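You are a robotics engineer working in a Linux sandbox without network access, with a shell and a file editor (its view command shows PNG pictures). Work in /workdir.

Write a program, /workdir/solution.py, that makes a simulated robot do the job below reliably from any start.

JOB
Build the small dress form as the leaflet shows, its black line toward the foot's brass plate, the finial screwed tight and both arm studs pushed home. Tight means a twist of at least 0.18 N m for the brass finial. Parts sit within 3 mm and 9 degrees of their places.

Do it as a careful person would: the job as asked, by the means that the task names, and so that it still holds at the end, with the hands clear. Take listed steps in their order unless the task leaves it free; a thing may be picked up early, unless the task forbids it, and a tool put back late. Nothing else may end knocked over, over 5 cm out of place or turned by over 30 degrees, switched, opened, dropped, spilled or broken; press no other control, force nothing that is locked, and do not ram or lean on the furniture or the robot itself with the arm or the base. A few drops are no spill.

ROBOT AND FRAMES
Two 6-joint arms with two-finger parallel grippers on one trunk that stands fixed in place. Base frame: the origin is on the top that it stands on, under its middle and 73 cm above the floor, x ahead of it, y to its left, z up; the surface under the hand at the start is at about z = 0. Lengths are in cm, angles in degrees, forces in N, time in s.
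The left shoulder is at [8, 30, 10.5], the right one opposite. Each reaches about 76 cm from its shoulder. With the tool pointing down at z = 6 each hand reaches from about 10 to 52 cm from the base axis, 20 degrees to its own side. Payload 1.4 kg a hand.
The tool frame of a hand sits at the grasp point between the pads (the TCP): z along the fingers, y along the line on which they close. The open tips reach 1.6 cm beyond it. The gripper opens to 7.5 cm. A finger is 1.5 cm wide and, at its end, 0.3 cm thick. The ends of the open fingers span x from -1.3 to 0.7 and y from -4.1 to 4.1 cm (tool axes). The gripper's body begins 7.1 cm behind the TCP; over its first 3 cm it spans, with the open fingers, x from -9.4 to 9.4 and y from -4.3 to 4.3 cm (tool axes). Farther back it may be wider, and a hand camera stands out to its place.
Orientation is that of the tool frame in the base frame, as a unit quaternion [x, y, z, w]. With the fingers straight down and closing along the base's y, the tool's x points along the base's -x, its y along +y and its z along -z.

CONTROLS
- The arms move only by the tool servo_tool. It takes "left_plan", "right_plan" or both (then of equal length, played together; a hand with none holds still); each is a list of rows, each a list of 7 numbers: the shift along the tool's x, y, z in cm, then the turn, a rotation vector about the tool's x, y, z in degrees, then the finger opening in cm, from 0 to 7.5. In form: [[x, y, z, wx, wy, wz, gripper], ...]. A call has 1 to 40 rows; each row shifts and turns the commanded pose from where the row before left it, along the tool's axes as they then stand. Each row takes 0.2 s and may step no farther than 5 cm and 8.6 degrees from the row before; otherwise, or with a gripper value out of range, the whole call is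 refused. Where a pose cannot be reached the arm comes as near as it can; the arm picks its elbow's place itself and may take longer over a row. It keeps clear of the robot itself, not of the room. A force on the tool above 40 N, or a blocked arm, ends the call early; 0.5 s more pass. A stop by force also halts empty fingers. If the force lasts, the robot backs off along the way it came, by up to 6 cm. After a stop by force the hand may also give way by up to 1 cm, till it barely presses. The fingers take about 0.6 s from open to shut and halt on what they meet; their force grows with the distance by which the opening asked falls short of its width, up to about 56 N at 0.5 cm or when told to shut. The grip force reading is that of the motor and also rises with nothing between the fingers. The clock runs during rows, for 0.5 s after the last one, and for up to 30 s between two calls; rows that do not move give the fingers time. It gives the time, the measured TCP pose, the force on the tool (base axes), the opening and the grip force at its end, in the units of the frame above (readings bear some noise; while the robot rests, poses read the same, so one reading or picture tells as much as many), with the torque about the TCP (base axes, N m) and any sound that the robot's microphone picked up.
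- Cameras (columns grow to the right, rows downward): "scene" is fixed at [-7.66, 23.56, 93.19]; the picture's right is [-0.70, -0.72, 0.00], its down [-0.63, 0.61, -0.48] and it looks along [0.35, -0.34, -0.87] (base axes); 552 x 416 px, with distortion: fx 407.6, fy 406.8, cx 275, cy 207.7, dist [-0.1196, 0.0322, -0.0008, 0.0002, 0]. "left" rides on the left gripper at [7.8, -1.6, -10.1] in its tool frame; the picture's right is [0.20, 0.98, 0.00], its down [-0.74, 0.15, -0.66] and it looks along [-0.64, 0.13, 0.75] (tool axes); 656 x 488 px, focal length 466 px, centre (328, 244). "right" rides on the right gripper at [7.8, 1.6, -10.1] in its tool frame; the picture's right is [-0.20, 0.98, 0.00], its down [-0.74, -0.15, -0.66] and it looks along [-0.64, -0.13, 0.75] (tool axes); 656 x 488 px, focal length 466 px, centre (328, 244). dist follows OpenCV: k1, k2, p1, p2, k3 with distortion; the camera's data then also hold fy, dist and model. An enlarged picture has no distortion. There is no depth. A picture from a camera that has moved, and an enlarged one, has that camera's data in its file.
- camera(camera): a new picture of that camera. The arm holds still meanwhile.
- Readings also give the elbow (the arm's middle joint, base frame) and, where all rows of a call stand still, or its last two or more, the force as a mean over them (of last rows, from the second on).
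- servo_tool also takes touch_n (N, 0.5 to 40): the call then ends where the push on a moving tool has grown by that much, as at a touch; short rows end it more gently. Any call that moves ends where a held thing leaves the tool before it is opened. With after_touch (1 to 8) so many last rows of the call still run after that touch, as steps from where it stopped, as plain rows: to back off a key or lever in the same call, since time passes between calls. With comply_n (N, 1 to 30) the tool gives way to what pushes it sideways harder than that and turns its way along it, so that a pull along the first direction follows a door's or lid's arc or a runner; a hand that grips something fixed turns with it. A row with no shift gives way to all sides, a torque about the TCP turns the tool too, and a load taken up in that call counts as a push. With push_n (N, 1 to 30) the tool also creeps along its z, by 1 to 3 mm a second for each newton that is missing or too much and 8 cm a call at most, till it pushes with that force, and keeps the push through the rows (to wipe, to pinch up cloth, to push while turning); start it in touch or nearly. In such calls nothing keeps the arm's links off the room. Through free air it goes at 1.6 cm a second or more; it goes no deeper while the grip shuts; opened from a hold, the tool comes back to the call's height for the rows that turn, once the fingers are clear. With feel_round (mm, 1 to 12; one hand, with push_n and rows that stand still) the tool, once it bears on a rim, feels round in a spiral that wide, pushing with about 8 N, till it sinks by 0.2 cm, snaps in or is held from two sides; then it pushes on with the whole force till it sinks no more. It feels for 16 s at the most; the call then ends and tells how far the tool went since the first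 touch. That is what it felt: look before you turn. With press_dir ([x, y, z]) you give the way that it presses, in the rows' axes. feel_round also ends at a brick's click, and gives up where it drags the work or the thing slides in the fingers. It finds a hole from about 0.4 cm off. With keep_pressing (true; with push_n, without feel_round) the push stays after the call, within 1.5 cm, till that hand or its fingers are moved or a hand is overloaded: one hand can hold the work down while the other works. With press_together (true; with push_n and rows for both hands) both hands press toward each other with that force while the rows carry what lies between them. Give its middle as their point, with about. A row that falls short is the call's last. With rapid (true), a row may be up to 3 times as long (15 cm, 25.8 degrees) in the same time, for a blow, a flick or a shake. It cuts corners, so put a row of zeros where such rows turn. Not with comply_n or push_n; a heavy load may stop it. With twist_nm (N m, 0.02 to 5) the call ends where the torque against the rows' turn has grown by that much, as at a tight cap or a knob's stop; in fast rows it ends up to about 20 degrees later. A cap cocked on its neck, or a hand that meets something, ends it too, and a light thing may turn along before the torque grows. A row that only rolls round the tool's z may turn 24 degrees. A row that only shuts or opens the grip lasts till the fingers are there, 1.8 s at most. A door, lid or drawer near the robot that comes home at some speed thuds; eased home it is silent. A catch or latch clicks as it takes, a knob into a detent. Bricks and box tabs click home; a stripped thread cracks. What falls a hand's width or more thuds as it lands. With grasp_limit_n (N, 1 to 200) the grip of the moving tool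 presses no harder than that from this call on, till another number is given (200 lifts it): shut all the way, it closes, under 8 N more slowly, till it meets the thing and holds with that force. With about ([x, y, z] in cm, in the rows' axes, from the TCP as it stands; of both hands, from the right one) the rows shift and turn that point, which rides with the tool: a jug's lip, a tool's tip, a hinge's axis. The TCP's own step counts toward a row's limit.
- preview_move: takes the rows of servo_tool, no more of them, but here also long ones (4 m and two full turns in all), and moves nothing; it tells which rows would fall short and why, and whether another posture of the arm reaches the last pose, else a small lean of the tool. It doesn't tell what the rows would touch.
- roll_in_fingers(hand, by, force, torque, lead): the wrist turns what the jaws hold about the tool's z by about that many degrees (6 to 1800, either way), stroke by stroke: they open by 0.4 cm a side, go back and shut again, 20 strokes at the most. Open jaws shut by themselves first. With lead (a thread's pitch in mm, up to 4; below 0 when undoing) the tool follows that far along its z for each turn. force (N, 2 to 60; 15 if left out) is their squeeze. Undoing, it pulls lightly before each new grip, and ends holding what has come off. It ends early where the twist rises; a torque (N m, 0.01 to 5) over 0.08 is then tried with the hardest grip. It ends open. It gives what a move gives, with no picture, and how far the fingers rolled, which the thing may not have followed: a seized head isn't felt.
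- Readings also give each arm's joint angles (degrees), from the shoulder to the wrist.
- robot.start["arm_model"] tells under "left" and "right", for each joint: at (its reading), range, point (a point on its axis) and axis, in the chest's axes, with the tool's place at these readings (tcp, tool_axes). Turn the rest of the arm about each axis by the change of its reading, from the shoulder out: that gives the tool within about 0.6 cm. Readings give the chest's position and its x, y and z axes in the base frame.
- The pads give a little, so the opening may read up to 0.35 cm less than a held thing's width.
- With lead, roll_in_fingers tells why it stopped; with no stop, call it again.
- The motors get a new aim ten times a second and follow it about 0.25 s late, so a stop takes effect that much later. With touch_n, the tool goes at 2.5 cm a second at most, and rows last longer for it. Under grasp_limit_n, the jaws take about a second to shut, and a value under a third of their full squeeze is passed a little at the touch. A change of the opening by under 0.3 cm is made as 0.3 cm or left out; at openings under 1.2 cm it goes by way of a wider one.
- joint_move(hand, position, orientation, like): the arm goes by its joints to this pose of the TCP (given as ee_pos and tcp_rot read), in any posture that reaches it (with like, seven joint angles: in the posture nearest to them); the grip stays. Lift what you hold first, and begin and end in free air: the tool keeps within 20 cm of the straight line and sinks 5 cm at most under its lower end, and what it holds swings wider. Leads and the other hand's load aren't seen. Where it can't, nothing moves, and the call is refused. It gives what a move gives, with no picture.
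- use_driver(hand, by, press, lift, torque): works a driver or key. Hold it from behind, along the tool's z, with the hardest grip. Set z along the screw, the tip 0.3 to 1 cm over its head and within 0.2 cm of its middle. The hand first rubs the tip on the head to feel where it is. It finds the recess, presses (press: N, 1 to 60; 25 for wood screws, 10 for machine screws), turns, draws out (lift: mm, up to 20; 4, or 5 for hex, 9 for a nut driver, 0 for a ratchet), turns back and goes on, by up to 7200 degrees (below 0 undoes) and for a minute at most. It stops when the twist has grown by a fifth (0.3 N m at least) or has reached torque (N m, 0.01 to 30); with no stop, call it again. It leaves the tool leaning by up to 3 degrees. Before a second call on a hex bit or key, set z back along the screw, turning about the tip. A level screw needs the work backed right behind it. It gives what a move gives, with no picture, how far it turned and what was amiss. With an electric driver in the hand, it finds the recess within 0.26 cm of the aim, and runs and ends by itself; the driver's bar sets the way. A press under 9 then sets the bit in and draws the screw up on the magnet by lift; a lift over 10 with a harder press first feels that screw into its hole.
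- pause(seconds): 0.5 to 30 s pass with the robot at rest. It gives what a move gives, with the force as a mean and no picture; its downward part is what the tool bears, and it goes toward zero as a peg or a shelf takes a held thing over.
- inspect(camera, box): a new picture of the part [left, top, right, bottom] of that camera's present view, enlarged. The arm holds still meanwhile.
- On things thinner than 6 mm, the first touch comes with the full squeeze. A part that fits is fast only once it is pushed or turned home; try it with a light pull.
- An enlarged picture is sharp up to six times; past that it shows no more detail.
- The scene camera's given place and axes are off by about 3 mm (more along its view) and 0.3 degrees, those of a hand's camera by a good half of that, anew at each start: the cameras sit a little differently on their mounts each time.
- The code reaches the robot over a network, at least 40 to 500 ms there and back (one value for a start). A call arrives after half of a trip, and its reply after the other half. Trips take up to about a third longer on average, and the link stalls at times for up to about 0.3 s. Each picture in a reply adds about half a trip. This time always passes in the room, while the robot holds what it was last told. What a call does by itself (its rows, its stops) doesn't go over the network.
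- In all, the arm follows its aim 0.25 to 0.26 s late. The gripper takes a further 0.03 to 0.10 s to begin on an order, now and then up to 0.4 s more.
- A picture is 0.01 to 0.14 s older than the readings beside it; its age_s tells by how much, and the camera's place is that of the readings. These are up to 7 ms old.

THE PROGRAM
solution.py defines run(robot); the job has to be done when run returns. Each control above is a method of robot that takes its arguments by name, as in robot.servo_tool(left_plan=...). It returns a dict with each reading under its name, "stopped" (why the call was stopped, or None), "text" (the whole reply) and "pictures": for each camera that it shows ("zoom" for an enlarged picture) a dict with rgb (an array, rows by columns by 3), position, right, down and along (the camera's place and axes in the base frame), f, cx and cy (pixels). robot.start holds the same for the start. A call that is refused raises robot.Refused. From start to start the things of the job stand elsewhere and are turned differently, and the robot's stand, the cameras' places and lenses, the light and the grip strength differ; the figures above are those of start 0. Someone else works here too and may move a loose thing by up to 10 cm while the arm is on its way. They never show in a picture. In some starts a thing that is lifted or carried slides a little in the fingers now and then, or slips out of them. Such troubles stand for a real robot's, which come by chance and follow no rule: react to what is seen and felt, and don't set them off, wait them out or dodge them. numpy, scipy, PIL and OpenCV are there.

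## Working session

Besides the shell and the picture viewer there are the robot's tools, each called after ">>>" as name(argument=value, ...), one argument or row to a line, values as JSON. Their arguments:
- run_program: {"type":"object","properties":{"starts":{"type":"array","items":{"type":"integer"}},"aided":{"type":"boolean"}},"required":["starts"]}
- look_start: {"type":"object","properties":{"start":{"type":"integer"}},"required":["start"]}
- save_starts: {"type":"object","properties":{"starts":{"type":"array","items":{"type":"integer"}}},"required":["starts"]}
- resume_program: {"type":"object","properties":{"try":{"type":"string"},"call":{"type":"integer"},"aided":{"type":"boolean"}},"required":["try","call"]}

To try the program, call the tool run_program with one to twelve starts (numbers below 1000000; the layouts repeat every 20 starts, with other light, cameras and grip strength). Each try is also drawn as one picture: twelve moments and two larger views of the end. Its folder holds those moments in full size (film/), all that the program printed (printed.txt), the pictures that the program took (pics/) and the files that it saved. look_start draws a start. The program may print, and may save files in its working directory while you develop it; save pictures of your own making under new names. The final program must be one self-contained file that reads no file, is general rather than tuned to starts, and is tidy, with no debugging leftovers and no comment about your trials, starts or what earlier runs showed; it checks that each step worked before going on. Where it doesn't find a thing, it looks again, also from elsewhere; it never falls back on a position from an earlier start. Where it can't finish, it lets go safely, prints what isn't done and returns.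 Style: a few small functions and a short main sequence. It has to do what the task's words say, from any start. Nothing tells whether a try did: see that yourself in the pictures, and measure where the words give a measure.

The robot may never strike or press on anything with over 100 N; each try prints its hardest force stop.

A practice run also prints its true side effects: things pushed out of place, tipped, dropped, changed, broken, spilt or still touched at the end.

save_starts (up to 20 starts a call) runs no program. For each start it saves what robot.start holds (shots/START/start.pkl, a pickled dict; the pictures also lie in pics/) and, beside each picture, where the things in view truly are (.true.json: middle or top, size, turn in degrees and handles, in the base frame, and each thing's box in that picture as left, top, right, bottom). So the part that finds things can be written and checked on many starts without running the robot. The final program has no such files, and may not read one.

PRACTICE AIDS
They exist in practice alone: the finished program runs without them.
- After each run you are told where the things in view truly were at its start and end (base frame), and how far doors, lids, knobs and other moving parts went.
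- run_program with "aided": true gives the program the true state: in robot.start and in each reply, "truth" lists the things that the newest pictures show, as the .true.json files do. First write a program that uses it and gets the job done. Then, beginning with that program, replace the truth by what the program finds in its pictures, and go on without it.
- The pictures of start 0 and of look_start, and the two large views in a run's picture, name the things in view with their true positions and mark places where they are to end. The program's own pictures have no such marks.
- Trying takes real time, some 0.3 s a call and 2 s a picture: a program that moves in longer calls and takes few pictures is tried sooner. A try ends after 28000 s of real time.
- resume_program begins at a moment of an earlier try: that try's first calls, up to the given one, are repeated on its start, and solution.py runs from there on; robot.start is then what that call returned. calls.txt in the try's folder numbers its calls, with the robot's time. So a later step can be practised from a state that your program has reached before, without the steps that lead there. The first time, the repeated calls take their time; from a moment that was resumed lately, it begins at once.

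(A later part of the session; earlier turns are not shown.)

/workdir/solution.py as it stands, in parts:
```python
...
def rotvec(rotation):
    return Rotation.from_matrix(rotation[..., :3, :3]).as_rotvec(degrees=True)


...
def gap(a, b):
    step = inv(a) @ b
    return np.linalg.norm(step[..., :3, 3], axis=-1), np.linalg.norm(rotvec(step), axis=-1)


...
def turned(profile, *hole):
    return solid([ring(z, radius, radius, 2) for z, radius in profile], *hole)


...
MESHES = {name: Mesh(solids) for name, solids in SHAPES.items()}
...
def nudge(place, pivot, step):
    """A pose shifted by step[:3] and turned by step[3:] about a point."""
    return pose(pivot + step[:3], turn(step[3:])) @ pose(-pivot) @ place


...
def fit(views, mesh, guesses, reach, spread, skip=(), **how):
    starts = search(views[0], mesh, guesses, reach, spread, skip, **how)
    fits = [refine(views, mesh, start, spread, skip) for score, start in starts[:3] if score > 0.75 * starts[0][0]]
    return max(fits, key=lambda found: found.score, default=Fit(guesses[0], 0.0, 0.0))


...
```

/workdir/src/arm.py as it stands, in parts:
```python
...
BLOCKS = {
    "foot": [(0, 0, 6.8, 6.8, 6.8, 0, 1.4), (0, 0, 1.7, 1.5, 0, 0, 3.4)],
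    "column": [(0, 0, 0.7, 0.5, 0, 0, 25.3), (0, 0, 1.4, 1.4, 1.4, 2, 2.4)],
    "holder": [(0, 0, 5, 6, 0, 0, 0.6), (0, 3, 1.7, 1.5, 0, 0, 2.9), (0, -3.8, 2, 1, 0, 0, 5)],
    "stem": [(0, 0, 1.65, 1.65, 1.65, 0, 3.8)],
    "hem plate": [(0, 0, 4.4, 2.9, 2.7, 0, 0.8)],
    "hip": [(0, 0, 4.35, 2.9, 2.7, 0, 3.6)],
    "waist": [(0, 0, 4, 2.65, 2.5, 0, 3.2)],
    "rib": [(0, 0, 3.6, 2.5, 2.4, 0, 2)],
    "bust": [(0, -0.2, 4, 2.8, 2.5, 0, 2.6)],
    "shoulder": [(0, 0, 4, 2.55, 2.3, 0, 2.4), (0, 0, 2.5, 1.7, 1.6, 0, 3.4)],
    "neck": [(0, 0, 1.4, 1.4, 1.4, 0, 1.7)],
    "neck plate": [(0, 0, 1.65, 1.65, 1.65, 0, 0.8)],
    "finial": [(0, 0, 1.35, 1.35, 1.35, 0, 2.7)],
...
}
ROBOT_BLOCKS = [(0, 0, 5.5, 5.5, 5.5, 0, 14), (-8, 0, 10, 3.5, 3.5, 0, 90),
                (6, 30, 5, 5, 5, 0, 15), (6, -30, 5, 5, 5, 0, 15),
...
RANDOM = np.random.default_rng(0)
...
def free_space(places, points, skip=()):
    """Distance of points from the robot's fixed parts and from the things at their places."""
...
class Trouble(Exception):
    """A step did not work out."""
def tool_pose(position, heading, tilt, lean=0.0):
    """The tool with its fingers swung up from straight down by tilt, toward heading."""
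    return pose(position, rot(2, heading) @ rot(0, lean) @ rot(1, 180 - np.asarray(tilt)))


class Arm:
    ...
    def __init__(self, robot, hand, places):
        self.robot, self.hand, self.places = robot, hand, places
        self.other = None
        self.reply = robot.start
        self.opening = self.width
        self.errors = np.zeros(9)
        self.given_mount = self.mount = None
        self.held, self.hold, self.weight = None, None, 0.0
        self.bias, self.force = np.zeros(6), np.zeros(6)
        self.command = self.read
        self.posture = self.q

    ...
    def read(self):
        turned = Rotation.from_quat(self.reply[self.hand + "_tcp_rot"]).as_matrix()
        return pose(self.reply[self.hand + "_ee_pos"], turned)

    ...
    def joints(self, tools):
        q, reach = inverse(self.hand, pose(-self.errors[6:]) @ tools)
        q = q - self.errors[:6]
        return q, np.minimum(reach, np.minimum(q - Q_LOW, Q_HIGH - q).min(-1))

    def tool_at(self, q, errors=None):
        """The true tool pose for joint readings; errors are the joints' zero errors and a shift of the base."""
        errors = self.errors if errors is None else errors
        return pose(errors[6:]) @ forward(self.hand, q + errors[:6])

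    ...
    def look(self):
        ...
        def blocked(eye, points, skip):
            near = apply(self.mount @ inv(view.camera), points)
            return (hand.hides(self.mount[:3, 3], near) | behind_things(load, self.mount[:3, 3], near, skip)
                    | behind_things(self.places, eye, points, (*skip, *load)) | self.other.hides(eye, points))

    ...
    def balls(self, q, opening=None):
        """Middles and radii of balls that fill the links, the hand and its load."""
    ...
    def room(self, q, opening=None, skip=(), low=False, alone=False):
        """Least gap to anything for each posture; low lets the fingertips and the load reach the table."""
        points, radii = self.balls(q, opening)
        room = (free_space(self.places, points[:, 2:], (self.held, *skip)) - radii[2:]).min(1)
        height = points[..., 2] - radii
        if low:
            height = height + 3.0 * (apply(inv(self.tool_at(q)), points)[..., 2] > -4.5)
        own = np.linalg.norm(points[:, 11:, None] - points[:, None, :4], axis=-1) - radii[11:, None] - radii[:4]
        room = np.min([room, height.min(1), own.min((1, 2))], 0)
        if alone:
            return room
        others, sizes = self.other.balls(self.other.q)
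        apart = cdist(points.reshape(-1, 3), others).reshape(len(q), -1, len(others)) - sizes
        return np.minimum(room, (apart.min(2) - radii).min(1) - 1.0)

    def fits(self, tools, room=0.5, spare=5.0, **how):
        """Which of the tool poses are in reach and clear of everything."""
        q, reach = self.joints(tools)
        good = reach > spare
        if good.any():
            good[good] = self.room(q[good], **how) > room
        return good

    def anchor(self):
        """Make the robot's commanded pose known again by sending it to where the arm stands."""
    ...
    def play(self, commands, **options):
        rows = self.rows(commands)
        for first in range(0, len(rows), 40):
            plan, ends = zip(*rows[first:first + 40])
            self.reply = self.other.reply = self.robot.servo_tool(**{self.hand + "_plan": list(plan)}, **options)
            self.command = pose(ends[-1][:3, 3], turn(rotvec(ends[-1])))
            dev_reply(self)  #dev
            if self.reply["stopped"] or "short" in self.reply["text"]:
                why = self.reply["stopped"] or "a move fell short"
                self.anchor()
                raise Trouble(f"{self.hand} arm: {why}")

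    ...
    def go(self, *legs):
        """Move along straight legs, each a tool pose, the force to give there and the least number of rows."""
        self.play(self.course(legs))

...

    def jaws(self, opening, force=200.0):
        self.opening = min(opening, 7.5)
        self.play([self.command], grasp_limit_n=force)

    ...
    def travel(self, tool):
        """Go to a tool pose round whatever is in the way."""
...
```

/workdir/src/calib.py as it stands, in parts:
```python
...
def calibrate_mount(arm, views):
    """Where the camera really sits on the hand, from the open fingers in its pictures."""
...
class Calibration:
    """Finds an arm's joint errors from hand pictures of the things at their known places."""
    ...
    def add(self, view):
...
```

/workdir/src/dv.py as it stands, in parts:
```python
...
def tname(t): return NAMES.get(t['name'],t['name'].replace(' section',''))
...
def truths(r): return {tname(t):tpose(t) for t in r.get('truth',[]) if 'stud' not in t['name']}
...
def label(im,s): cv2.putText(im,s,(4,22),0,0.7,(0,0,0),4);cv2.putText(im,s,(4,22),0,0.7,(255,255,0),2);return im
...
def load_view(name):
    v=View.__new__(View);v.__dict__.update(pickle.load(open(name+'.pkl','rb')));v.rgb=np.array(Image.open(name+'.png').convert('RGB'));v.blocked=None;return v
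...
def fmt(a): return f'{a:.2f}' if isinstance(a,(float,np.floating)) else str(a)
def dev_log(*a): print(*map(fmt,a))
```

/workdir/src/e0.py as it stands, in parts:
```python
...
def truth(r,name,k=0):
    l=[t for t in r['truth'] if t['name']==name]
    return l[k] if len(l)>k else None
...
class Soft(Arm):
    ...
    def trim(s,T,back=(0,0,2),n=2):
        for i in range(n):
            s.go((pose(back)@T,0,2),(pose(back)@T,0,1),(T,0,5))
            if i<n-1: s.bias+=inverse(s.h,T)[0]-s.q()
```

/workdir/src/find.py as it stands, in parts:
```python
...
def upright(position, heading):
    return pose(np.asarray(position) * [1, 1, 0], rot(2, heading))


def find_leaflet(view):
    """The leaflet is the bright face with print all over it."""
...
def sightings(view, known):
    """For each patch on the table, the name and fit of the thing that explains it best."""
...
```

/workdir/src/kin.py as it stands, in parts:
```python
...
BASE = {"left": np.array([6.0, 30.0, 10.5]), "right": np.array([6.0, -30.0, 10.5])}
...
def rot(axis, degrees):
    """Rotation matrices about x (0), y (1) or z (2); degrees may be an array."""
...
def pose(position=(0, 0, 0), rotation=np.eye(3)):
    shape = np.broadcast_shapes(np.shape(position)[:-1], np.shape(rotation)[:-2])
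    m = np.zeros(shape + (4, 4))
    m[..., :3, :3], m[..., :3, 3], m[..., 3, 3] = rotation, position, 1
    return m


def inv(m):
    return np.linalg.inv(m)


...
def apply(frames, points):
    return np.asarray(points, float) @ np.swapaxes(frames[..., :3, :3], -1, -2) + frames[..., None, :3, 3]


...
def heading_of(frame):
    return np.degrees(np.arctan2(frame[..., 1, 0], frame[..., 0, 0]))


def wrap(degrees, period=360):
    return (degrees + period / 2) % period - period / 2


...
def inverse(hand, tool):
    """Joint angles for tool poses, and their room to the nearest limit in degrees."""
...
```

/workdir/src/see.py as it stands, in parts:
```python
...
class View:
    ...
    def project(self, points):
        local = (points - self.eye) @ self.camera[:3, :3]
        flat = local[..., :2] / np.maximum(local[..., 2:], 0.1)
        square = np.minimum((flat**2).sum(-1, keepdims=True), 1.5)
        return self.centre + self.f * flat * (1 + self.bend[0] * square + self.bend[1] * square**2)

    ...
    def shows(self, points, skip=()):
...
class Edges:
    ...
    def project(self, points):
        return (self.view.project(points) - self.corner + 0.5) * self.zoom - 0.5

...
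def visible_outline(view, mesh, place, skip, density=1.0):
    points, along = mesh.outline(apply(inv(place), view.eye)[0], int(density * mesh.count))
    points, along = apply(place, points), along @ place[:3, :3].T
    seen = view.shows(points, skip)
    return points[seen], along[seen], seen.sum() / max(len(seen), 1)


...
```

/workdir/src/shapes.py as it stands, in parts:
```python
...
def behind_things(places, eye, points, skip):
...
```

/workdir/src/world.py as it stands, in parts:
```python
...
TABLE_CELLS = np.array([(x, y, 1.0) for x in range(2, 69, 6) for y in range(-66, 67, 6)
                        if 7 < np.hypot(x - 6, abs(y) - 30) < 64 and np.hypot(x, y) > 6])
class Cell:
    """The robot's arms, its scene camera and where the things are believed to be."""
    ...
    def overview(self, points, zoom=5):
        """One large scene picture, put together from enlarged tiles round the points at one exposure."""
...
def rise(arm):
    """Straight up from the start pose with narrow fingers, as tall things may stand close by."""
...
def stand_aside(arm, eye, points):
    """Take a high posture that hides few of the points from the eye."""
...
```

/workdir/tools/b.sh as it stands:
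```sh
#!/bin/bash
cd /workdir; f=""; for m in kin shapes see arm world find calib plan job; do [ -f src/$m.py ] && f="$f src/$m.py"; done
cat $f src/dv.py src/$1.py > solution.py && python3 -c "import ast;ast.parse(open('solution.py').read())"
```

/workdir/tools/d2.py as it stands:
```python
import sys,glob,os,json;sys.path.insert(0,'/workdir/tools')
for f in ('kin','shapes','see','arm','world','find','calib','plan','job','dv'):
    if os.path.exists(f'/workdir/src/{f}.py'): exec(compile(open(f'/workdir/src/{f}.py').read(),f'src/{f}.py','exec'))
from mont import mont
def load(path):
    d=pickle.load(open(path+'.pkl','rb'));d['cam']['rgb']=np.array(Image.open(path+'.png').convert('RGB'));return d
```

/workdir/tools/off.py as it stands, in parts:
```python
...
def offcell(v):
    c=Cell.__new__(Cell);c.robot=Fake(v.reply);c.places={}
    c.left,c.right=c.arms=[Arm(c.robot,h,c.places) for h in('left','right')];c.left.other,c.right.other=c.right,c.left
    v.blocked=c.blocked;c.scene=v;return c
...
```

```bash
cd /workdir
cat >> tools/off.py <<'E'
def layout(s):
    T={}
    for f in glob.glob(f'shots/{s}/pics/*.true.json'):
        j=json.load(open(f));T.update(truths(dict(truth=j if isinstance(j,list) else j['things'])))
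    for f in glob.glob(f'runs/018_start{s+20}/m?.pkl'): T={**pickle.load(open(f,'rb'))['truth'],**T}
    for f in glob.glob(f'runs/016_start{s}/left00.pkl'): T={**pickle.load(open(f,'rb'))['places'],**T}
    if 'leaflet' not in T: T['leaflet']=upright((61.7,-17.1 if s==16 else -10.1,0),-89)
    return T
E
cat > /tmp/b.py <<'E'
exec(open('tools/off.py').read())
for s in range(20):
    T=layout(s);o=[]
    for n in SLICES+ROUND:
        if n in T:
            d=min((T[n][:2,3]-b[:2] for b in BASE.values()),key=np.linalg.norm);r=np.linalg.norm(d);az=np.degrees(np.arctan2(d[1],d[0]))
            if r>44 or r<17: o.append(f'{n} r{r:.0f}'+(f' a{abs(wrap(heading_of(T[n])-az,180)):.0f}' if n in SLICES else '')+(f' az{az:.0f}' if r<17 else ''))
    print(s,o,'unseen',[n for n in SLICES+ROUND if n not in T])
for r in (12,14,16,20,44,46,48,50,52,54,56,58,60,62):
    o=[]
    for ln in(0,8,16,25):
        H,t,l=np.meshgrid(np.arange(0,91,5),[-30,-20,0,10,20,30,44],[-ln,0,ln],indexing='ij')
        ok=(inverse('right',tool_pose((6+r,-30,1.75),H,t,l))[1]>4).any((1,2));o.append(H[ok,0,0].max() if ok.any() else -1)
    print(r,*o,end=' | ')
E
timeout 100 python3 /tmp/b.py
```

```text
0 ['hip r48 a83', 'waist r47 a45', 'rib r16 a25 az52', 'bust r16 a13 az-64', 'finial r58'] unseen []
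1 ['shoulder r45 a82', 'neck plate r59', 'finial r15 az39'] unseen []
2 [] unseen []
3 ['hem plate r13 a61 az-41', 'bust r15 a20 az62'] unseen []
4 ['hip r48 a88', 'rib r45 a52', 'neck r55', 'neck plate r10 az-46', 'finial r46'] unseen []
5 [] unseen []
6 ['hip r47 a54', 'rib r45 a10', 'bust r14 a21 az-31', 'finial r45'] unseen []
7 ['hem plate r15 a81 az-97', 'waist r13 a34 az3', 'finial r45'] unseen []
8 ['bust r15 a34 az-57', 'stem r51', 'neck plate r44', 'finial r59'] unseen []
9 ['hip r44 a69', 'neck r15 az25', 'neck plate r13 az-38'] unseen []
10 ['shoulder r55 a13'] unseen []
11 ['hip r49 a10', 'rib r15 a39 az22'] unseen []
12 ['hip r45 a1', 'waist r55 a88', 'bust r16 a62 az76'] unseen []
13 ['hem plate r17 a55 az-62', 'bust r13 a37 az13', 'shoulder r44 a88', 'stem r49'] unseen []
14 ['hem plate r49 a40', 'rib r12 a1 az-48', 'stem r46', 'neck r46', 'finial r16 az-14'] unseen []
15 ['rib r50 a41'] unseen []
16 ['hip r15 a70 az53', 'stem r46'] unseen []
17 ['hip r46 a78', 'neck r45', 'finial r48'] unseen []
18 ['waist r12 a47 az20', 'rib r48 a10', 'finial r54'] unseen []
19 ['waist r52 a11', 'rib r14 a32 az-47', 'finial r44'] unseen []
12 90 90 90 90 | 14 90 90 90 90 | 16 90 90 90 90 | 20 90 90 90 90 | 44 90 90 90 90 | 46 90 90 90 90 | 48 90 90 90 90 | 50 85 90 90 90 | 52 75 90 90 90 | 54 70 80 90 90 | 56 60 75 90 90 | 58 55 65 80 90 | 60 45 55 70 90 | 62 35 45 60 75 | 
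```

```bash
cd /workdir && python3 - <<'E'
s=open('src/arm.py').read()
s=s.replace('''    "neck": [(0, 0, 1.4, 1.4, 1.4, 0, 1.7)],
    "neck plate": [(0, 0, 1.65, 1.65, 1.65, 0, 0.8)],''','''    "neck": [(0, 0, 1.45, 1.45, 1.45, 0, 1.7)],
    "neck plate": [(0, 0, 1.7, 1.7, 1.7, 0, 0.8)],''')
s=s.replace('"hip": [(0, 0, 4.35, 2.9','"hip": [(0, 0.2, 4.35, 2.9').replace('"bust": [(0, -0.2, 4, 2.8','"bust": [(0, -0.4, 4, 2.85').replace('"rib": [(0, 0, 3.6','"rib": [(0, -0.2, 3.6')
s=s.replace('''ROBOT_BLOCKS =''','''BLOCKS["unseen"] = [(0, 0, 3.5, 3.5, 0, 0, 4)]
BLOCKS["unseen column"] = [(0, 0, 3, 3, 0, 0, 26)]
ROBOT_BLOCKS =''',1) if False else s
s=s.replace('''            self.reply = self.other.reply = self.robot.servo_tool(**{self.hand + "_plan": list(plan)}, **options)
''','''            plan = {self.hand + "_plan": list(plan)}
            dev_preview(self, self.robot.preview_move(**plan))  #dev
            self.reply = self.other.reply = self.robot.servo_tool(**plan, **options)
''')
s=s.replace("free_space(self.places, points[:, 2:], (self.held, *skip))","free_space(self.places, points[:, 2:], skip)")
s=s.replace("behind_things(self.places, eye, points, (*skip, *load))","behind_things(self.places, eye, points, skip)")
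s=s.replace('''        height = points[..., 2] - radii
''','''        height = points[..., 2] - radii - self.floor * (np.arange(len(radii)) > 3)
''')
s=s.replace('''        self.errors = np.zeros(9)
''','''        self.errors, self.floor = np.zeros(9), 0.0
''')
open('src/arm.py','w').write(s)
E
cat >> src/dv.py <<'E'
PV=[]
def dev_preview(a,r):
    k=''.join(c for c in r['text'] if not c.isdigit())
    if k not in PV: PV.append(k);print('PREVIEW',{k:v for k,v in r.items() if k not in('truth',)})
NF=[0]
def dev_fit(view,name,f,mesh=None,skip=None):
    NF[0]+=1;im=view.rgb.copy();pts=visible_outline(view,mesh or MESHES[name],f.pose,skip or (name,))[0]
    for u in view.project(pts): cv2.circle(im,tuple((u*16).round().astype(int)),12,(255,0,255),-1,cv2.LINE_AA,4)
    Image.fromarray(label(im[::-1,::-1].copy(),f'{NF[0]} {name} {f.score:.2f}')).save(f'f{NF[0]:03}.jpg',quality=88)
E
cat >> src/calib.py <<'E'


def viewpoints(arm, count=6000):
    """Tool poses, well clear of everything, from which the hand's camera looks at the table."""
    azimuth, out = RANDOM.uniform(-110, 110, count), RANDOM.uniform(12, 55, count)
    spots = (BASE[arm.hand] + rot(2, azimuth)[:, :, 0] * out[:, None]) * [1, 1, 0]
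    spots[:, 2] = RANDOM.uniform(9, 28, count)
    tools = tool_pose(spots, azimuth + RANDOM.uniform(-115, 115, count), RANDOM.uniform(-35, 45, count))
    return tools[arm.fits(tools, room=3.5, opening=7.5)]


def in_frame(arm, tools, points, steep=0.0):
    """For each tool pose and point, whether the hand's camera has the point in the open part of its picture."""
    cameras = tools @ arm.mount
    x, y, z = np.moveaxis(apply(inv(cameras), points), -1, 0)
    above = (cameras[:, 2, 3:] - points[:, 2]) / np.sqrt(x**2 + y**2 + z**2)
    return (np.abs(x) < 0.55 * z) & (y > -0.42 * z) & (y < -0.08 * z) & (z < 60) & (above > steep)


def calibrate(arm, wanted=6):
    arm.jaws(7.5)
    calibration, visited = Calibration(arm), [arm.q]
    calibrate_mount(arm, [arm.look()])
    tools = viewpoints(arm)
    things = np.array([place[:3, 3] for name, place in arm.places.items() if name in TINTS])
    counts = in_frame(arm, tools, things).sum(1)
    tools = tools[counts >= min(3, counts.max())]
    views, failed = [], []
    while len(calibration.sights) < wanted and len(views) < 2 * wanted + 2:
        tool = tools[cdist(arm.joints(tools)[0], visited).min(1).argsort()[int(0.93 * len(tools))]]
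        visited.append(arm.joints(tool)[0])
        arm.travel(tool)
        views.append(arm.look())
        if len(views) == 2:
            calibrate_mount(arm, views)
        calibration.add(views[-1])
    if len(calibration.sights) < 3:
        raise Trouble(f"the {arm.hand} hand's camera does not make out the things on the table")
    dev_log("calibrated", arm.hand, len(views), arm.errors)  #dev
E
cat > src/survey.py <<'E'


# ---------------------------------------------------------------- looking round

def enter(cell, view, names, seen):
    """Add a view's sightings to those so far, and give each thing the best one that no other has claimed."""
    for name in names:
        cell.places.pop(name, None)
    for name, found in sightings(view, cell.places):
        ray = view.eye - found.pose[:3, 3]
        if found.score > 0.48 and ray[2] > 0.42 * np.linalg.norm(ray):
            seen.append((name, found))
            dev_log("seen", name, found.score, found.pose[:3, 3], quiet=True)  #dev
    for name, found in sorted(seen, key=lambda item: -item[1].score):
        if name in names and name not in cell.places and free_space(cell.places, found.pose[:3, 3], RACKED) > 0.5:
            cell.places[name] = upright(found.pose[:3, 3], heading_of(found.pose))
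    if "holder" in names and "holder" in cell.places:
        cell.places.update({name: cell.places["holder"] @ at for name, at in RACKED.items()})


def clear_in(view, points):
    """Whether a view shows the table all round each point."""
    around = points[:, None] + [(x, y, 0) for x in (-3, 0, 3) for y in (-3, 0, 3)]
    return view.shows(around.reshape(-1, 3)).reshape(-1, 9).all(1)


class Search:
    """Looks for things all over the table, keeping count of the places not yet seen."""

    def __init__(self, cell, names):
        self.cell, self.names, self.seen, self.unseen = cell, names, [], TABLE_CELLS

    @property
    def missing(self):
        return [name for name in self.names if name not in self.cell.places]

    def from_above(self):
        shown = self.cell.scene.shows(self.unseen)
        if shown.any():
            enter(self.cell, self.cell.overview(self.unseen[shown]), self.names, self.seen)
            self.unseen = self.unseen[~clear_in(self.cell.scene, self.unseen)]

    def from_hands(self, looks=24):
        for look in range(looks):
            if not self.missing:
                return
            arm = self.cell.arms[look // 3 % 2]
            rest(arm.other)
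            tools = viewpoints(arm)
            covered = in_frame(arm, tools, self.unseen, steep=0.55)
            if not covered.any():
                self.unseen = self.unseen if look % 6 else TABLE_CELLS
                continue
            best = covered.sum(1).argmax()
            arm.travel(tools[best])
            arm.jaws(7.5)
            view = arm.look()
            enter(self.cell, view, self.missing, [])
            dev_log("hand search", arm.hand, len(self.unseen), covered[best].sum(), self.missing)  #dev
            self.unseen = self.unseen[~(covered[best] & view.shows(self.unseen))]
        if self.missing:
            raise Trouble("cannot find: " + ", ".join(self.missing))


def keep_above(cell, height):
    for arm in cell.arms:
        arm.floor = height


def survey(cell):
    """Find everything and calibrate both arms."""
    leaflet = find_leaflet(cell.scene)
    if leaflet.score < 0.5:
        raise Trouble("cannot find the leaflet")
    cell.places["leaflet"] = leaflet.pose
    hunt = Search(cell, list(TINTS))
    hunt.from_above()
    for arm in cell.arms:
        arm.anchor()
        rise(arm)
    for turn_number in range(3):
        keep_above(cell, 3 if "holder" in cell.places else 25)
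        if hunt.missing or turn_number == 0:
            for arm in cell.arms:
                stand_aside(arm, cell.scene.eye, hunt.unseen)
            hunt.from_above()
    if "holder" in hunt.missing:
        raise Trouble("cannot find the parts holder")
    dev_log("missing", hunt.missing)  #dev
    keep_above(cell, 2)
    for arm in cell.arms:
        rest(arm.other)
        calibrate(arm)
    hunt.from_hands()
    keep_above(cell, 0)
E
cat >> src/world.py <<'E'


def rest(arm):
    """Fold an arm back, out of the other one's way."""
    outward = 1 if arm.hand == "left" else -1
    postures = np.array([(outward * yaw, -50, 120, 10, 0, 0) for yaw in (25, 45, 5, 70, -10, 100, 125)], float)
    posture = postures[np.argmax(arm.room(postures, alone=True) > 4)]
    if np.abs(posture - arm.posture).max() > 5:
        arm.travel(arm.tool_at(posture))
E
sed -i "s/'calib','plan'/'calib','survey','hand','plan'/" tools/d2.py; sed -i "s/calib plan/calib survey hand plan/" tools/b.sh
python3 - <<'E'
s=open('/workdir/src/dv.py').read()
s=s.replace("def dev_log(*a): print(*map(fmt,a))","""def dev_log(*a,quiet=False):
    s=' '.join(map(fmt,a));open('log.txt','a').write(s+'\\n')
    if not quiet and a[0] not in('sight',' cost','mount'): print(s)""")
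open('/workdir/src/dv.py','w').write(s)
E
cat > src/x12.py <<'E'
def run(robot):
    c=Cell(robot);T=truths(robot.start);cam=robot.camera
    class R:
        def __getattr__(s,k):
            f=getattr(robot,k)
            if k!='camera': return f
            def g(**kw): r=f(**kw);T.update(truths(r));return r
            return g
    c=Cell(R())
    try: survey(c)
    except Trouble as e: print('TROUBLE',e)
    print(c.left.reply['t'],[(n,(c.places[n][:2,3]-T[n][:2,3]).round(1).tolist(),0 if n in ROUND else round(wrap(heading_of(c.places[n])-heading_of(T[n])))) for n in T if n in c.places and n in TINTS])
    pickle.dump((c.places,[(a.errors,a.mount,a.given_mount) for a in c.arms]),open('state.pkl','wb'))
E
tools/b.sh x12
```

```text
(no output)
```

>>> run_program(
  starts=[5,7,10],
  aided=true,
)

```text
start 5: the program crashed; ended at 46 s after 27 calls; force stops 0; side effects: none; picture: runs/019_start5/film.png
truly, at the start (base frame, cm): black foot middle [24.7, 0.1, 1.7], turned 162.0 degrees; column middle [36.3, -17.1, 13.5], turned -80.0 degrees; turned stem middle [29.0, -31.7, 1.9], turned -159.0 degrees; hem plate middle [32.5, 20.7, 0.4], turned 53.0 degrees; hip section middle [47.5, 38.6, 1.8], turned -56.0 degrees; waist section middle [43.4, -29.4, 1.6], turned -1.0 degrees; rib section middle [16.2, 14.5, 1.0], turned 43.0 degrees; bust section middle [44.4, 25.3, 1.3], turned -170.0 degrees; shoulder section middle [23.8, 35.7, 1.7], turned 167.0 degrees; neck section middle [10.3, -0.6, 0.9], turned 43.0 degrees; neck plate middle [25.9, -41.4, 0.4], turned 64.0 degrees; arm stud middle [29.2, -16.4, 4.0], turned 99.0 degrees; brass finial middle [39.6, -39.4, 1.4], turned 172.0 degrees; parts holder middle [33.3, -17.6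, 2.5], turned -80.0 degrees; dress form leaflet middle [63.1, 1.9, 13.3], turned -93.0 degrees
truly, at the end (base frame, cm): black foot middle [24.7, 0.1, 1.7], turned 162.0 degrees; column middle [36.3, -17.1, 13.5], turned -80.0 degrees; turned stem middle [29.0, -31.7, 1.9], turned -159.0 degrees; hem plate middle [32.5, 20.7, 0.4], turned 53.0 degrees; hip section middle [47.5, 38.6, 1.8], turned -56.0 degrees; waist section middle [43.4, -29.4, 1.6], turned -1.0 degrees; rib section middle [16.2, 14.5, 1.0], turned 43.0 degrees; bust section middle [44.4, 25.3, 1.3], turned -170.0 degrees; shoulder section middle [23.8, 35.7, 1.7], turned 167.0 degrees; neck section middle [10.3, -0.6, 0.9], turned 43.0 degrees; neck plate middle [25.9, -41.4, 0.4], turned 64.0 degrees; arm stud middle [29.2, -16.4, 4.0], turned 99.0 degrees; brass finial middle [39.6, -39.4, 1.4], turned 172.0 degrees; parts holder middle [33.3, -17.6, 2.5], turned -80.0 degrees; dress form leaflet middle [63.1, 1.9, 13.3], turned -93.0 degrees
PREVIEW {'stopped': None, 'text': 'every row is in reach', 'every row is in reach': '', 'pictures': {}}
Traceback (most recent call last):
  File "solution.py", line 1205, in run
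    try: survey(c)
         ~~~~~~^^^
  File "solution.py", line 1130, in survey
    stand_aside(arm, cell.scene.eye, hunt.unseen)
    ~~~~~~~~~~~^^^^^^^^^^^^^^^^^^^^^^^^^^^^^^^^^^
  File "solution.py", line 828, in stand_aside
    arm.travel(arm.tool_at(postures[np.argmin(hidden)]))
                                    ~~~~~~~~~^^^^^^^^
ValueError: attempt to get argmin of an empty sequence

start 7: the program ran to its end; ended at 373 s after 208 calls; force stops 0; side effects: none; picture: runs/019_start7/film.png
truly, at the start (base frame, cm): black foot middle [35.1, 9.3, 1.7], turned 178.0 degrees; column middle [42.1, -4.9, 13.5], turned -85.0 degrees; turned stem middle [33.4, 29.1, 1.9], turned -134.0 degrees; hem plate middle [4.2, 15.2, 0.4], turned 164.0 degrees; hip section middle [22.2, 18.7, 1.8], turned -98.0 degrees; rib section middle [23.4, -1.2, 1.0], turned -87.0 degrees; bust section middle [24.7, 40.5, 1.3], turned 33.0 degrees; shoulder section middle [35.9, 37.7, 1.7], turned 48.0 degrees; neck section middle [33.3, -17.8, 0.9], turned 18.0 degrees; neck plate middle [26.2, -11.6, 0.4], turned -130.0 degrees; arm stud middle [35.2, -3.7, 4.0], turned 95.0 degrees; arm stud middle [35.5, -7.4, 4.0], turned 95.0 degrees; brass finial middle [49.6, -18.7, 1.4], turned 76.0 degrees; parts holder middle [39.1, -5.2, 2.5], turned -85.0 degrees; dress form leaflet middle [59.1, 9.4, 13.3], turned -91.0 degrees
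truly, at the end (base frame, cm): black foot middle [35.1, 9.3, 1.7], turned 178.0 degrees; column middle [42.1, -4.9, 13.5], turned -85.0 degrees; turned stem middle [33.4, 29.1, 1.9], turned -134.0 degrees; hem plate middle [4.2, 15.2, 0.4], turned 164.0 degrees; hip section middle [22.2, 18.7, 1.8], turned -98.0 degrees; rib section middle [23.4, -1.2, 1.0], turned -87.0 degrees; bust section middle [24.7, 40.5, 1.3], turned 33.0 degrees; shoulder section middle [35.9, 37.7, 1.7], turned 48.0 degrees; neck plate middle [26.2, -11.6, 0.4], turned -130.0 degrees; arm stud middle [35.2, -3.7, 4.0], turned 95.0 degrees; brass finial middle [49.6, -18.7, 1.4], turned 76.0 degrees; parts holder middle [39.1, -5.2, 2.5], turned -85.0 degrees
PREVIEW {'stopped': None, 'text': 'every row is in reach', 'every row is in reach': '', 'pictures': {}}
missing ['hem plate']
calibrated left 6 [ 0.09  0.02  0.04 -1.11  0.95  1.95 -0.04 -0.12  0.  ]
calibrated right 6 [-0.01  0.37  0.59  2.29 -0.39 -0.27  1.53 -0.07  0.01]
hand search left 151 18 ['hem plate']
hand search left 146 14 ['hem plate']
hand search left 138 15 ['hem plate']
hand search right 133 17 ['hem plate']
hand search right 116 12 ['hem plate']
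hand search right 104 12 ['hem plate']
hand search left 96 15 ['hem plate']
hand search left 96 16 ['hem plate']
hand search left 95 12 ['hem plate']
hand search right 95 12 ['hem plate']
hand search right 83 9 ['hem plate']
hand search right 74 10 []
371.8 [('foot', [0.3, -0.0], 1), ('stem', [0.3, 0.1], 0), ('hem plate', [-0.1, 0.1], 2), ('hip', [0.0, -0.1], 1), ('rib', [0.4, -0.1], 0), ('bust', [0.2, 0.1], 0), ('shoulder', [0.1, 0.1], 0), ('neck', [0.3, -0.1], 0), ('neck plate', [0.2, -0.1], 0), ('finial', [0.3, -0.1], 0), ('holder', [0.3, -0.1], 0), ('waist', [0.2, -0.0], 0)]

start 10: the program ran to its end; ended at 156 s after 103 calls; force stops 0; side effects: none; picture: runs/019_start10/film.png
truly, at the start (base frame, cm): black foot middle [44.3, 10.8, 1.7], turned -153.0 degrees; column middle [29.0, -5.0, 13.5], turned -135.0 degrees; turned stem middle [8.6, 4.7, 1.9], turned -72.0 degrees; hem plate middle [33.1, 23.3, 0.4], turned 47.0 degrees; hip section middle [42.4, 33.3, 1.8], turned -53.0 degrees; waist section middle [17.8, -11.5, 1.6], turned 42.0 degrees; rib section middle [24.8, 13.7, 1.0], turned -18.0 degrees; bust section middle [30.1, 51.4, 1.3], turned -95.0 degrees; shoulder section middle [60.3, 21.2, 1.7], turned -22.0 degrees; neck section middle [39.0, -2.6, 0.9], turned 108.0 degrees; neck plate middle [16.3, 1.2, 0.4], turned -1.0 degrees; arm stud middle [25.5, 1.2, 4.0], turned 45.0 degrees; arm stud middle [22.9, -1.5, 4.0], turned 45.0 degrees; brass finial middle [31.7, -21.3, 1.4], turned -42.0 degrees; parts holder middle [26.9, -2.8, 2.5], turned -135.0 degrees; dress form leaflet middle [58.9, -3.6, 13.3], turned -136.0 degrees
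truly, at the end (base frame, cm): black foot middle [44.3, 10.8, 1.7], turned -153.0 degrees; column middle [29.0, -5.0, 13.5], turned -135.0 degrees; turned stem middle [8.6, 4.7, 1.9], turned -72.0 degrees; hem plate middle [33.1, 23.3, 0.4], turned 47.0 degrees; hip section middle [42.4, 33.3, 1.8], turned -53.0 degrees; waist section middle [17.8, -11.5, 1.6], turned 42.0 degrees; rib section middle [24.8, 13.7, 1.0], turned -18.0 degrees; bust section middle [30.1, 51.4, 1.3], turned -95.0 degrees; shoulder section middle [60.3, 21.2, 1.7], turned -22.0 degrees; neck section middle [39.0, -2.6, 0.9], turned 108.0 degrees; neck plate middle [16.3, 1.2, 0.4], turned -1.0 degrees; arm stud middle [25.5, 1.2, 4.0], turned 45.0 degrees; arm stud middle [22.9, -1.5, 4.0], turned 45.0 degrees; brass finial middle [31.7, -21.3, 1.4], turned -42.0 degrees; parts holder middle [26.9, -2.8, 2.5], turned -135.0 degrees
PREVIEW {'stopped': None, 'text': 'every row is in reach', 'every row is in reach': '', 'pictures': {}}
missing []
calibrated left 6 [ 0.71  0.15  0.02 -0.82  2.15 -3.34 -0.52  0.76 -0.09]
calibrated right 6 [ 0.72  0.52 -0.24  0.03  1.45 -2.74 -0.21  0.16  0.06]
156.0 [('foot', [-0.3, 0.2], 0), ('stem', [-0.3, 0.1], 0), ('hem plate', [-0.4, 0.1], 1), ('hip', [-0.6, 0.0], 0), ('waist', [-0.2, 0.1], 1), ('rib', [-0.4, 0.2], 0), ('bust', [-0.2, 0.0], 0), ('shoulder', [-0.4, 0.3], 0), ('neck', [-0.4, 0.2], 0), ('neck plate', [-0.3, 0.1], 0), ('finial', [-0.3, 0.1], 0), ('holder', [-0.3, 0.1], 0)]
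```

```bash
cd /workdir
cat > /tmp/b.py <<'E'
exec(open('tools/off.py').read())
v=load_view('runs/018_start25/m1');c=offcell(v);c.places['leaflet']=v.truth['leaflet']
a=c.right
for b in ((-72, 150, 5), (-45, 120, 10), (-20, 110, 60), (20, 70, 70),(-50,120,10),(-45,105,15),(-65,125,10)):
    q=np.array([0,*b,0,0.]);p,r=a.balls(q);print(b,(p[4:,2]-r[4:]).min().round(1),a.tool_at(q)[:3,3],a.room(q[None]))
E
python3 /tmp/b.py; cat runs/019_start5/log.txt
```

```text
(-72, 150, 5) 16.4 [ 30.   -30.    28.18] [6.64]
(-45, 120, 10) 27.6 [ 35.77 -30.    39.02] [6.5]
(-20, 110, 60) 16.9 [ 31.68 -30.    18.3 ] [8.87]
(20, 70, 70) 15.7 [ 45.61 -30.    17.22] [9.29]
(-50, 120, 10) 29.0 [ 33.18 -30.    41.33] [6.28]
(-45, 105, 15) 31.4 [ 31.9  -30.    48.58] [6.5]
(-65, 125, 10) 23.9 [ 26.38 -30.    43.19] [6.3]
seen foot 0.79 [25.45  0.42 -0.09]
seen shoulder 0.71 [24.58 35.71  0.18]
seen bust 0.77 [45.39 25.1   0.11]
seen hem plate 0.71 [33.3  20.95  0.04]
seen rib 0.82 [16.91 14.97  0.04]
seen hip 0.72 [48.36 38.83  0.07]
seen waist 0.80 [ 43.94 -29.26   0.04]
seen stem 0.78 [ 29.49 -31.48  -0.01]
seen neck plate 0.73 [ 26.31 -41.08   0.05]
seen finial 0.76 [ 40.14 -39.18  -0.02]
seen neck 0.85 [11.06 -0.29 -0.06]
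```

```bash
cd /workdir && python3 - <<'E'
s=open('src/world.py').read()
s=s.replace("((-72, 150, 5), (-45, 120, 10), (-20","((-72, 150, 5), (-45, 105, 15), (-20")
open('src/world.py','w').write(s)
s=open('src/survey.py').read()
s=s.replace('else 25)','else 26)')
s=s.replace('''            covered = in_frame(arm, tools, self.unseen, steep=0.55)
''','''            self.unseen = self.unseen[free_space(self.cell.places, self.unseen) > 1]
            covered = in_frame(arm, tools, self.unseen, steep=0.55)
''')
s=s.replace('''            best = covered.sum(1).argmax()
''','''            among = cdist(self.unseen, [place[:3, 3] for place in self.cell.places.values()]).min(1)
            best = (covered @ (np.exp(-among / 15) / (1 + 4 * self.glimpsed(self.unseen)))).argmax()
''')
s=s.replace("self.unseen[~(covered[best] & view.shows(self.unseen))]","self.unseen[~covered[best]]")
s=s.replace("self.glimpsed(self.unseen)","self.cell.scene.shows(self.unseen)")
open('src/survey.py','w').write(s)
E
cat > src/hand.py <<'E'


# ---------------------------------------------------------------- taking and setting down

WEIGHTS = {"foot": 11.5, "column": 3.0, "hip": 0.8, "finial": 0.8}
NEAR = (0.8, 0.8, 0.2, 0.6, 0.6, 4)
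IN_HAND = (0.2, 0.2, 0.2, 1.5, 1.5, 1.5)
Grip = namedtuple("Grip", "arm grasp opening cost")


class Lost(Trouble):
    """A thing is not where it was believed to be."""

    def __init__(self, name):
        super().__init__(f"the {name} is not where it was")
        self.name = name


def up(height):
    return pose(np.multiply.outer(height, [0, 0, 1]))


def backed(tool, distance=6.0):
    return tool @ up(-distance)


def nearby(view, place, turns=(0,), depths=(0, -0.8, 0.8)):
    """Guesses round a pose: nearer, farther and turned."""
    ray = (place[:3, 3] - view.eye) / np.linalg.norm(place[:3, 3] - view.eye)
    return [nudge(place, place[:3, 3], np.r_[depth * ray * [1, 1, 0], 0, 0, by]) for depth in depths for by in turns]


def locate(arm, name):
    """Measure a thing's place with the hand's camera."""
    view = arm.look()
    guesses = nearby(view, arm.places[name], (0,) if name in ROUND else (0, -8, 8))
    found = fit([view], MESHES[name], guesses, 2, NEAR, (name,))
    dev_fit(view, name, found)  #dev
    dev_log("locate", NF[0], name, found.score, found.seen, found.pose[:3, 3] - arm.places[name][:3, 3], rotvec(found.pose @ inv(arm.places[name])), quiet=True)  #dev
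    if found.score + 0.1 * (name in DIM_EDGED) < 0.45:
        raise Lost(name)
    arm.places[name] = found.pose
    return view


def check_hold(arm):
    """Measure how the load sits in the fingers."""
    view = arm.look()
    tool = arm.tool_at(view.q)
    found = fit([view], MESHES[arm.held], nearby(view, tool @ arm.hold, depths=(0, -0.4, 0.4)), 1, IN_HAND, (arm.held,))
    dev_fit(view, arm.held, found)  #dev
    dev_log("hold", NF[0], arm.held, found.score, found.seen, arm.width, found.pose[:3, 3] - (tool @ arm.hold)[:3, 3], rotvec(found.pose @ inv(tool @ arm.hold)), quiet=True)  #dev
    if found.score > 0.4:
        arm.hold = inv(tool) @ found.pose


def take(grip, name, lift=6.0):
    arm = grip.arm
    rest(arm.other)
    arm.jaws(grip.opening)
    arm.travel(backed(arm.places[name] @ grip.grasp))
    locate(arm, name)
    tool = arm.places[name] @ grip.grasp
    arm.go((backed(tool, 5), 0, 2))
    arm.trim()
    arm.go((backed(tool, 1.5), 0, 4))
    arm.trim()
    arm.go((tool, 0, 4))
    dev_log("at", (inv(tool) @ arm.tool)[:3, 3], rotvec(inv(tool) @ arm.tool), arm.bias, quiet=True)  #dev
    arm.jaws(0)
    arm.held, arm.hold, arm.weight = name, inv(arm.tool) @ arm.places.pop(name), WEIGHTS.get(name, 0.3)
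    arm.hold[1, 3] = inv(grip.grasp)[1, 3]
    arm.force[2] = -arm.weight
    arm.go((up(1) @ tool, 0, 4), (up(lift) @ tool, 0, 5))
    check_hold(arm)


def let_go(arm, opening, place):
    arm.jaws(opening)
    arm.places[arm.held] = place
    arm.force[2] += arm.weight
    arm.held, arm.weight = None, 0.0


def set_down(grip, place):
    arm, name = grip.arm, grip.arm.held
    tool = place @ inv(arm.hold)
    arm.travel(up(6) @ tool)
    arm.go((up(1.5) @ tool, 0, 4))
    arm.trim()
    arm.go((tool, 0, 4), (up(-0.1) @ tool, (0, 0, -arm.weight - 1), 3))
    let_go(arm, grip.opening, upright((arm.tool @ arm.hold)[:3, 3], heading_of(arm.tool @ arm.hold)))
    arm.go((backed(tool), 0, 5))
    locate(arm, name)
E
python3 - <<'E'
s=open('/workdir/src/arm.py').read()
s=s.replace('''    def jaws(self''','''    def trim(self):
        """Add to later commands what the joints have lagged behind this one."""
        self.bias = np.clip(self.bias + self.posture - self.q, -5, 5)

    def jaws(self''')
open('/workdir/src/arm.py','w').write(s)
E
cat > src/plan.py <<'E'


# ---------------------------------------------------------------- choosing grips and spots

GRIP_HEIGHTS = {"foot": 3.4, "stem": 2.6, "finial": 2.4, "hip": 2.2, "bust": 2.1, "rib": 2.2, "hem plate": 1.72,
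                "neck plate": 1.72}


def grasp_of(name, heading, tilt, lean=0, behind=0.0, height=None):
    """A tool pose in a thing's frame, with the pads across its middle or some way behind that."""
    height = height or GRIP_HEIGHTS.get(name, 1.9) + (BLOCKS[name][0][3] + 1) * abs(np.sin(np.radians(lean)))
    back = rot(2, heading)[:, 0] * (behind + np.sin(np.radians(tilt)))
    return tool_pose([0, BLOCKS[name][0][1], height] - back, heading, tilt, lean)


def headings_of(name):
    return range(0, 360, 30 if name in ROUND else 180 if name in SLICES else 90)


def opening_for(name):
    return 6.0 if name == "foot" else min(2 * BLOCKS[name][0][3] + 2.5, 7.5)


def table_grips(cell, name):
    slants = [(tilt, 0) for tilt in (0, 20, 40, -25)]
    if name in SLICES:
        slants += [(tilt, lean) for tilt in (0, 35) for lean in (-16, -8, 8, 16)]
    return [Grip(arm, grasp_of(name, heading, tilt, lean), opening_for(name), 1 + abs(tilt) / 100 + abs(lean) / 6)
            for arm in cell.arms for heading in headings_of(name) for tilt, lean in slants]


def strain(arm, tools, opening, skip, least=0.3):
    """How awkward each row of tool poses is; infinite where one is out of reach or meets something."""
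    q, reach = arm.joints(tools)
    reach, room = reach.min(1), np.zeros(len(tools))
    good = reach > 4
    if good.any():
        room[good] = arm.room(q[good].reshape(-1, 6), opening, skip, low=True, alone=True).reshape(good.sum(), -1).min(1)
    return np.where(room > least, (1 - reach / 15).clip(0) + (1 - room / 1.5).clip(0), np.inf)


def grip_cost(grip, name, places):
    tools = places @ grip.grasp
    stages = np.stack([tools, backed(tools, 3), backed(tools), up(6) @ tools], 1)
    return grip.cost + strain(grip.arm, stages, grip.opening, (name,))


def free_spots(cell, name, count=250):
    """Places for a thing on the part of the table that the things themselves stood on."""
    spots = np.c_[RANDOM.uniform((12, -50), (50, 50), (4000, 2)), np.zeros(4000)]
    spots = spots[[cv2.pointPolygonTest(cell.top, tuple(spot[:2]), True) > 3 for spot in spots]]
    spots = spots[free_space(cell.places, spots, (name,)) > BLOCKS[name][0][2] + 1.5][:count]
    return upright(spots, RANDOM.uniform(0, 360, len(spots)))


def next_move(cell, name, spots, ends):
    """The grip and spot that begin the easiest way over the table to a spot with a low end cost.

    The first spot is where the thing stands; None means that it had best stay there."""
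    if ends[0] < ends.min() + 1:
        return None
    grips = table_grips(cell, name)
    costs, remaining = np.array([grip_cost(grip, name, spots) for grip in grips]) / 2, ends
    for _ in range(4):
        onward = (costs + remaining)[:, 1:]
        remaining = np.minimum(ends, (costs + onward.min(1, keepdims=True)).min(0))
    if np.isinf(remaining[0]):
        raise Trouble(f"no way to take the {name}")
    best = (costs[:, 0] + onward.min(1)).argmin()
    dev_log("move", name, grips[best].arm.hand, grips[best].cost, remaining[0], ends[0], spots[1 + onward[best].argmin()][:2, 3], quiet=True)  #dev
    return (grips[best], spots[1 + onward[best].argmin()]) if remaining[0] < ends[0] else None


def bring(cell, name, end_cost, targets=()):
    """Hand a thing over the table until its place has a low end cost."""
    for _ in range(6):
        spots = np.array([cell.places[name], *targets, *free_spots(cell, name)])
        move = next_move(cell, name, spots, end_cost(spots))
        if move is None:
            return
        take(move[0], name)
        set_down(*move)
    raise Trouble(f"the {name} does not get to a good place")
E
python3 - <<'E'
s=open('/workdir/src/survey.py').read()
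s+='''    corners = [place[:2, 3] for place in cell.places.values()] + [base[:2] for base in BASE.values()]
    cell.top = cv2.convexHull(np.array(corners, "f4"))
'''
open('/workdir/src/survey.py','w').write(s)
E
cat >> src/dv.py <<'E'
TRUE={};RAW={};CALLS=[0];STATE=None
class Spy:
    def __init__(s,robot): s.r=robot;s.start=robot.start;s.Refused=robot.Refused;s.note(robot.start)
    def note(s,r):
        TRUE.update(truths(r));RAW.update({tname(t):t for t in r.get('truth',[])})
    def __getattr__(s,k):
        def g(**kw):
            CALLS[0]+=1;r=getattr(s.r,k)(**kw);s.note(r);return r
        return g
KEEP=('errors','mount','given_mount','held','hold','weight','bias','force','command','posture','opening','floor')
def checkpoint(c,tag):
    st=dict(calls=CALLS[0],cell={k:v for k,v in c.__dict__.items() if k not in('robot','left','right','arms','scene')},arms=[{k:getattr(a,k) for k in KEEP} for a in c.arms],reply={k:v for k,v in c.left.reply.items() if k!='pictures'})
    pickle.dump(st,open(f'ck_{tag.replace(" ","_")}.pkl','wb'));dev_log('CK',tag,CALLS[0],c.left.reply['t'],quiet=True)
def start(robot):
    r=Spy(robot)
    if STATE is None: return Cell(r)
    import base64;st=pickle.loads(base64.b64decode(STATE));CALLS[0]=st['calls'];r.start=st['reply'];c=Cell(r)
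    c.places.update(st['cell'].pop('places'));c.__dict__.update(st['cell'])
    for a,d in zip(c.arms,st['arms']): a.__dict__.update(d)
    return c
def truly(c,*names,cams=('scene','right','left')):
    o={}
    for cam in cams:
        for t in c.robot.camera(camera=cam).get('truth',[]):
            if tname(t) in names: o.setdefault(tname(t),(t['centre'],t['yaw'],t['tilt']))
        if len(o)==len(names): break
    return o
E
cat > tools/b.sh <<'E'
#!/bin/bash
# usage: b.sh xN [checkpoint.pkl]
cd /workdir; f=""; for m in kin shapes see arm world find calib survey hand plan job; do [ -f src/$m.py ] && f="$f src/$m.py"; done
cat $f src/dv.py src/$1.py > solution.py
[ -n "$2" ] && echo "STATE='$(base64 -w0 $2)'" >> solution.py && python3 -c "import pickle;print('call',pickle.load(open('$2','rb'))['calls'])"
python3 -c "import ast;ast.parse(open('solution.py').read())"
E
cat > src/x13.py <<'E'
def run(robot):
    c=start(robot);survey(c);checkpoint(c,'survey')
    goal=upright((26,1,0),78+180*(abs(wrap(heading_of(c.places['foot'])-78))>90))
    def ends(s): d,a=gap(goal,s);return np.where((d<1.5)&(a<5),0,np.inf)
    bring(c,'foot',ends,[goal]);checkpoint(c,'foot')
    print(truly(c,'foot'),c.places['foot'][:3,3],heading_of(c.places['foot']))
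E
tools/b.sh x13; grep -c . runs/019_start7/calls.txt; grep -c preview runs/019_start7/calls.txt
```

```text
208
52
```

>>> run_program(
  starts=[5],
  aided=true,
)

```text
start 5: the program crashed; ended at 111 s after 90 calls; force stops 0; side effects: none; picture: runs/020_start5/film.png
truly, at the start (base frame, cm): black foot middle [24.7, 0.1, 1.7], turned 162.0 degrees; column middle [36.3, -17.1, 13.5], turned -80.0 degrees; turned stem middle [29.0, -31.7, 1.9], turned -159.0 degrees; hem plate middle [32.5, 20.7, 0.4], turned 53.0 degrees; hip section middle [47.5, 38.6, 1.8], turned -56.0 degrees; waist section middle [43.4, -29.4, 1.6], turned -1.0 degrees; rib section middle [16.2, 14.5, 1.0], turned 43.0 degrees; bust section middle [44.4, 25.3, 1.3], turned -170.0 degrees; shoulder section middle [23.8, 35.7, 1.7], turned 167.0 degrees; neck section middle [10.3, -0.6, 0.9], turned 43.0 degrees; neck plate middle [25.9, -41.4, 0.4], turned 64.0 degrees; arm stud middle [29.2, -16.4, 4.0], turned 99.0 degrees; brass finial middle [39.6, -39.4, 1.4], turned 172.0 degrees; parts holder middle [33.3, -17.6, 2.5], turned -80.0 degrees; dress form leaflet middle [63.1, 1.9, 13.3], turned -93.0 degrees
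truly, at the end (base frame, cm): black foot middle [24.7, 0.1, 1.7], turned 162.0 degrees; turned stem middle [29.0, -31.7, 1.9], turned -159.0 degrees; hem plate middle [32.5, 20.7, 0.4], turned 53.0 degrees; hip section middle [47.5, 38.6, 1.8], turned -56.0 degrees; waist section middle [43.4, -29.4, 1.6], turned -1.0 degrees; rib section middle [16.2, 14.5, 1.0], turned 43.0 degrees; bust section middle [44.4, 25.3, 1.3], turned -170.0 degrees; shoulder section middle [23.8, 35.7, 1.7], turned 167.0 degrees; neck section middle [10.3, -0.6, 0.9], turned 43.0 degrees; neck plate middle [25.9, -41.4, 0.4], turned 64.0 degrees; brass finial middle [39.6, -39.4, 1.4], turned 172.0 degrees
PREVIEW {'stopped': None, 'text': 'every row is in reach', 'every row is in reach': '', 'pictures': {}}
Traceback (most recent call last):
  File "solution.py", line 1409, in run
    c=start(robot);survey(c);checkpoint(c,'survey')
                   ~~~~~~^^^
  File "solution.py", line 1139, in survey
    raise Trouble("cannot find the parts holder")
<run_path>.Trouble: cannot find the parts holder
```

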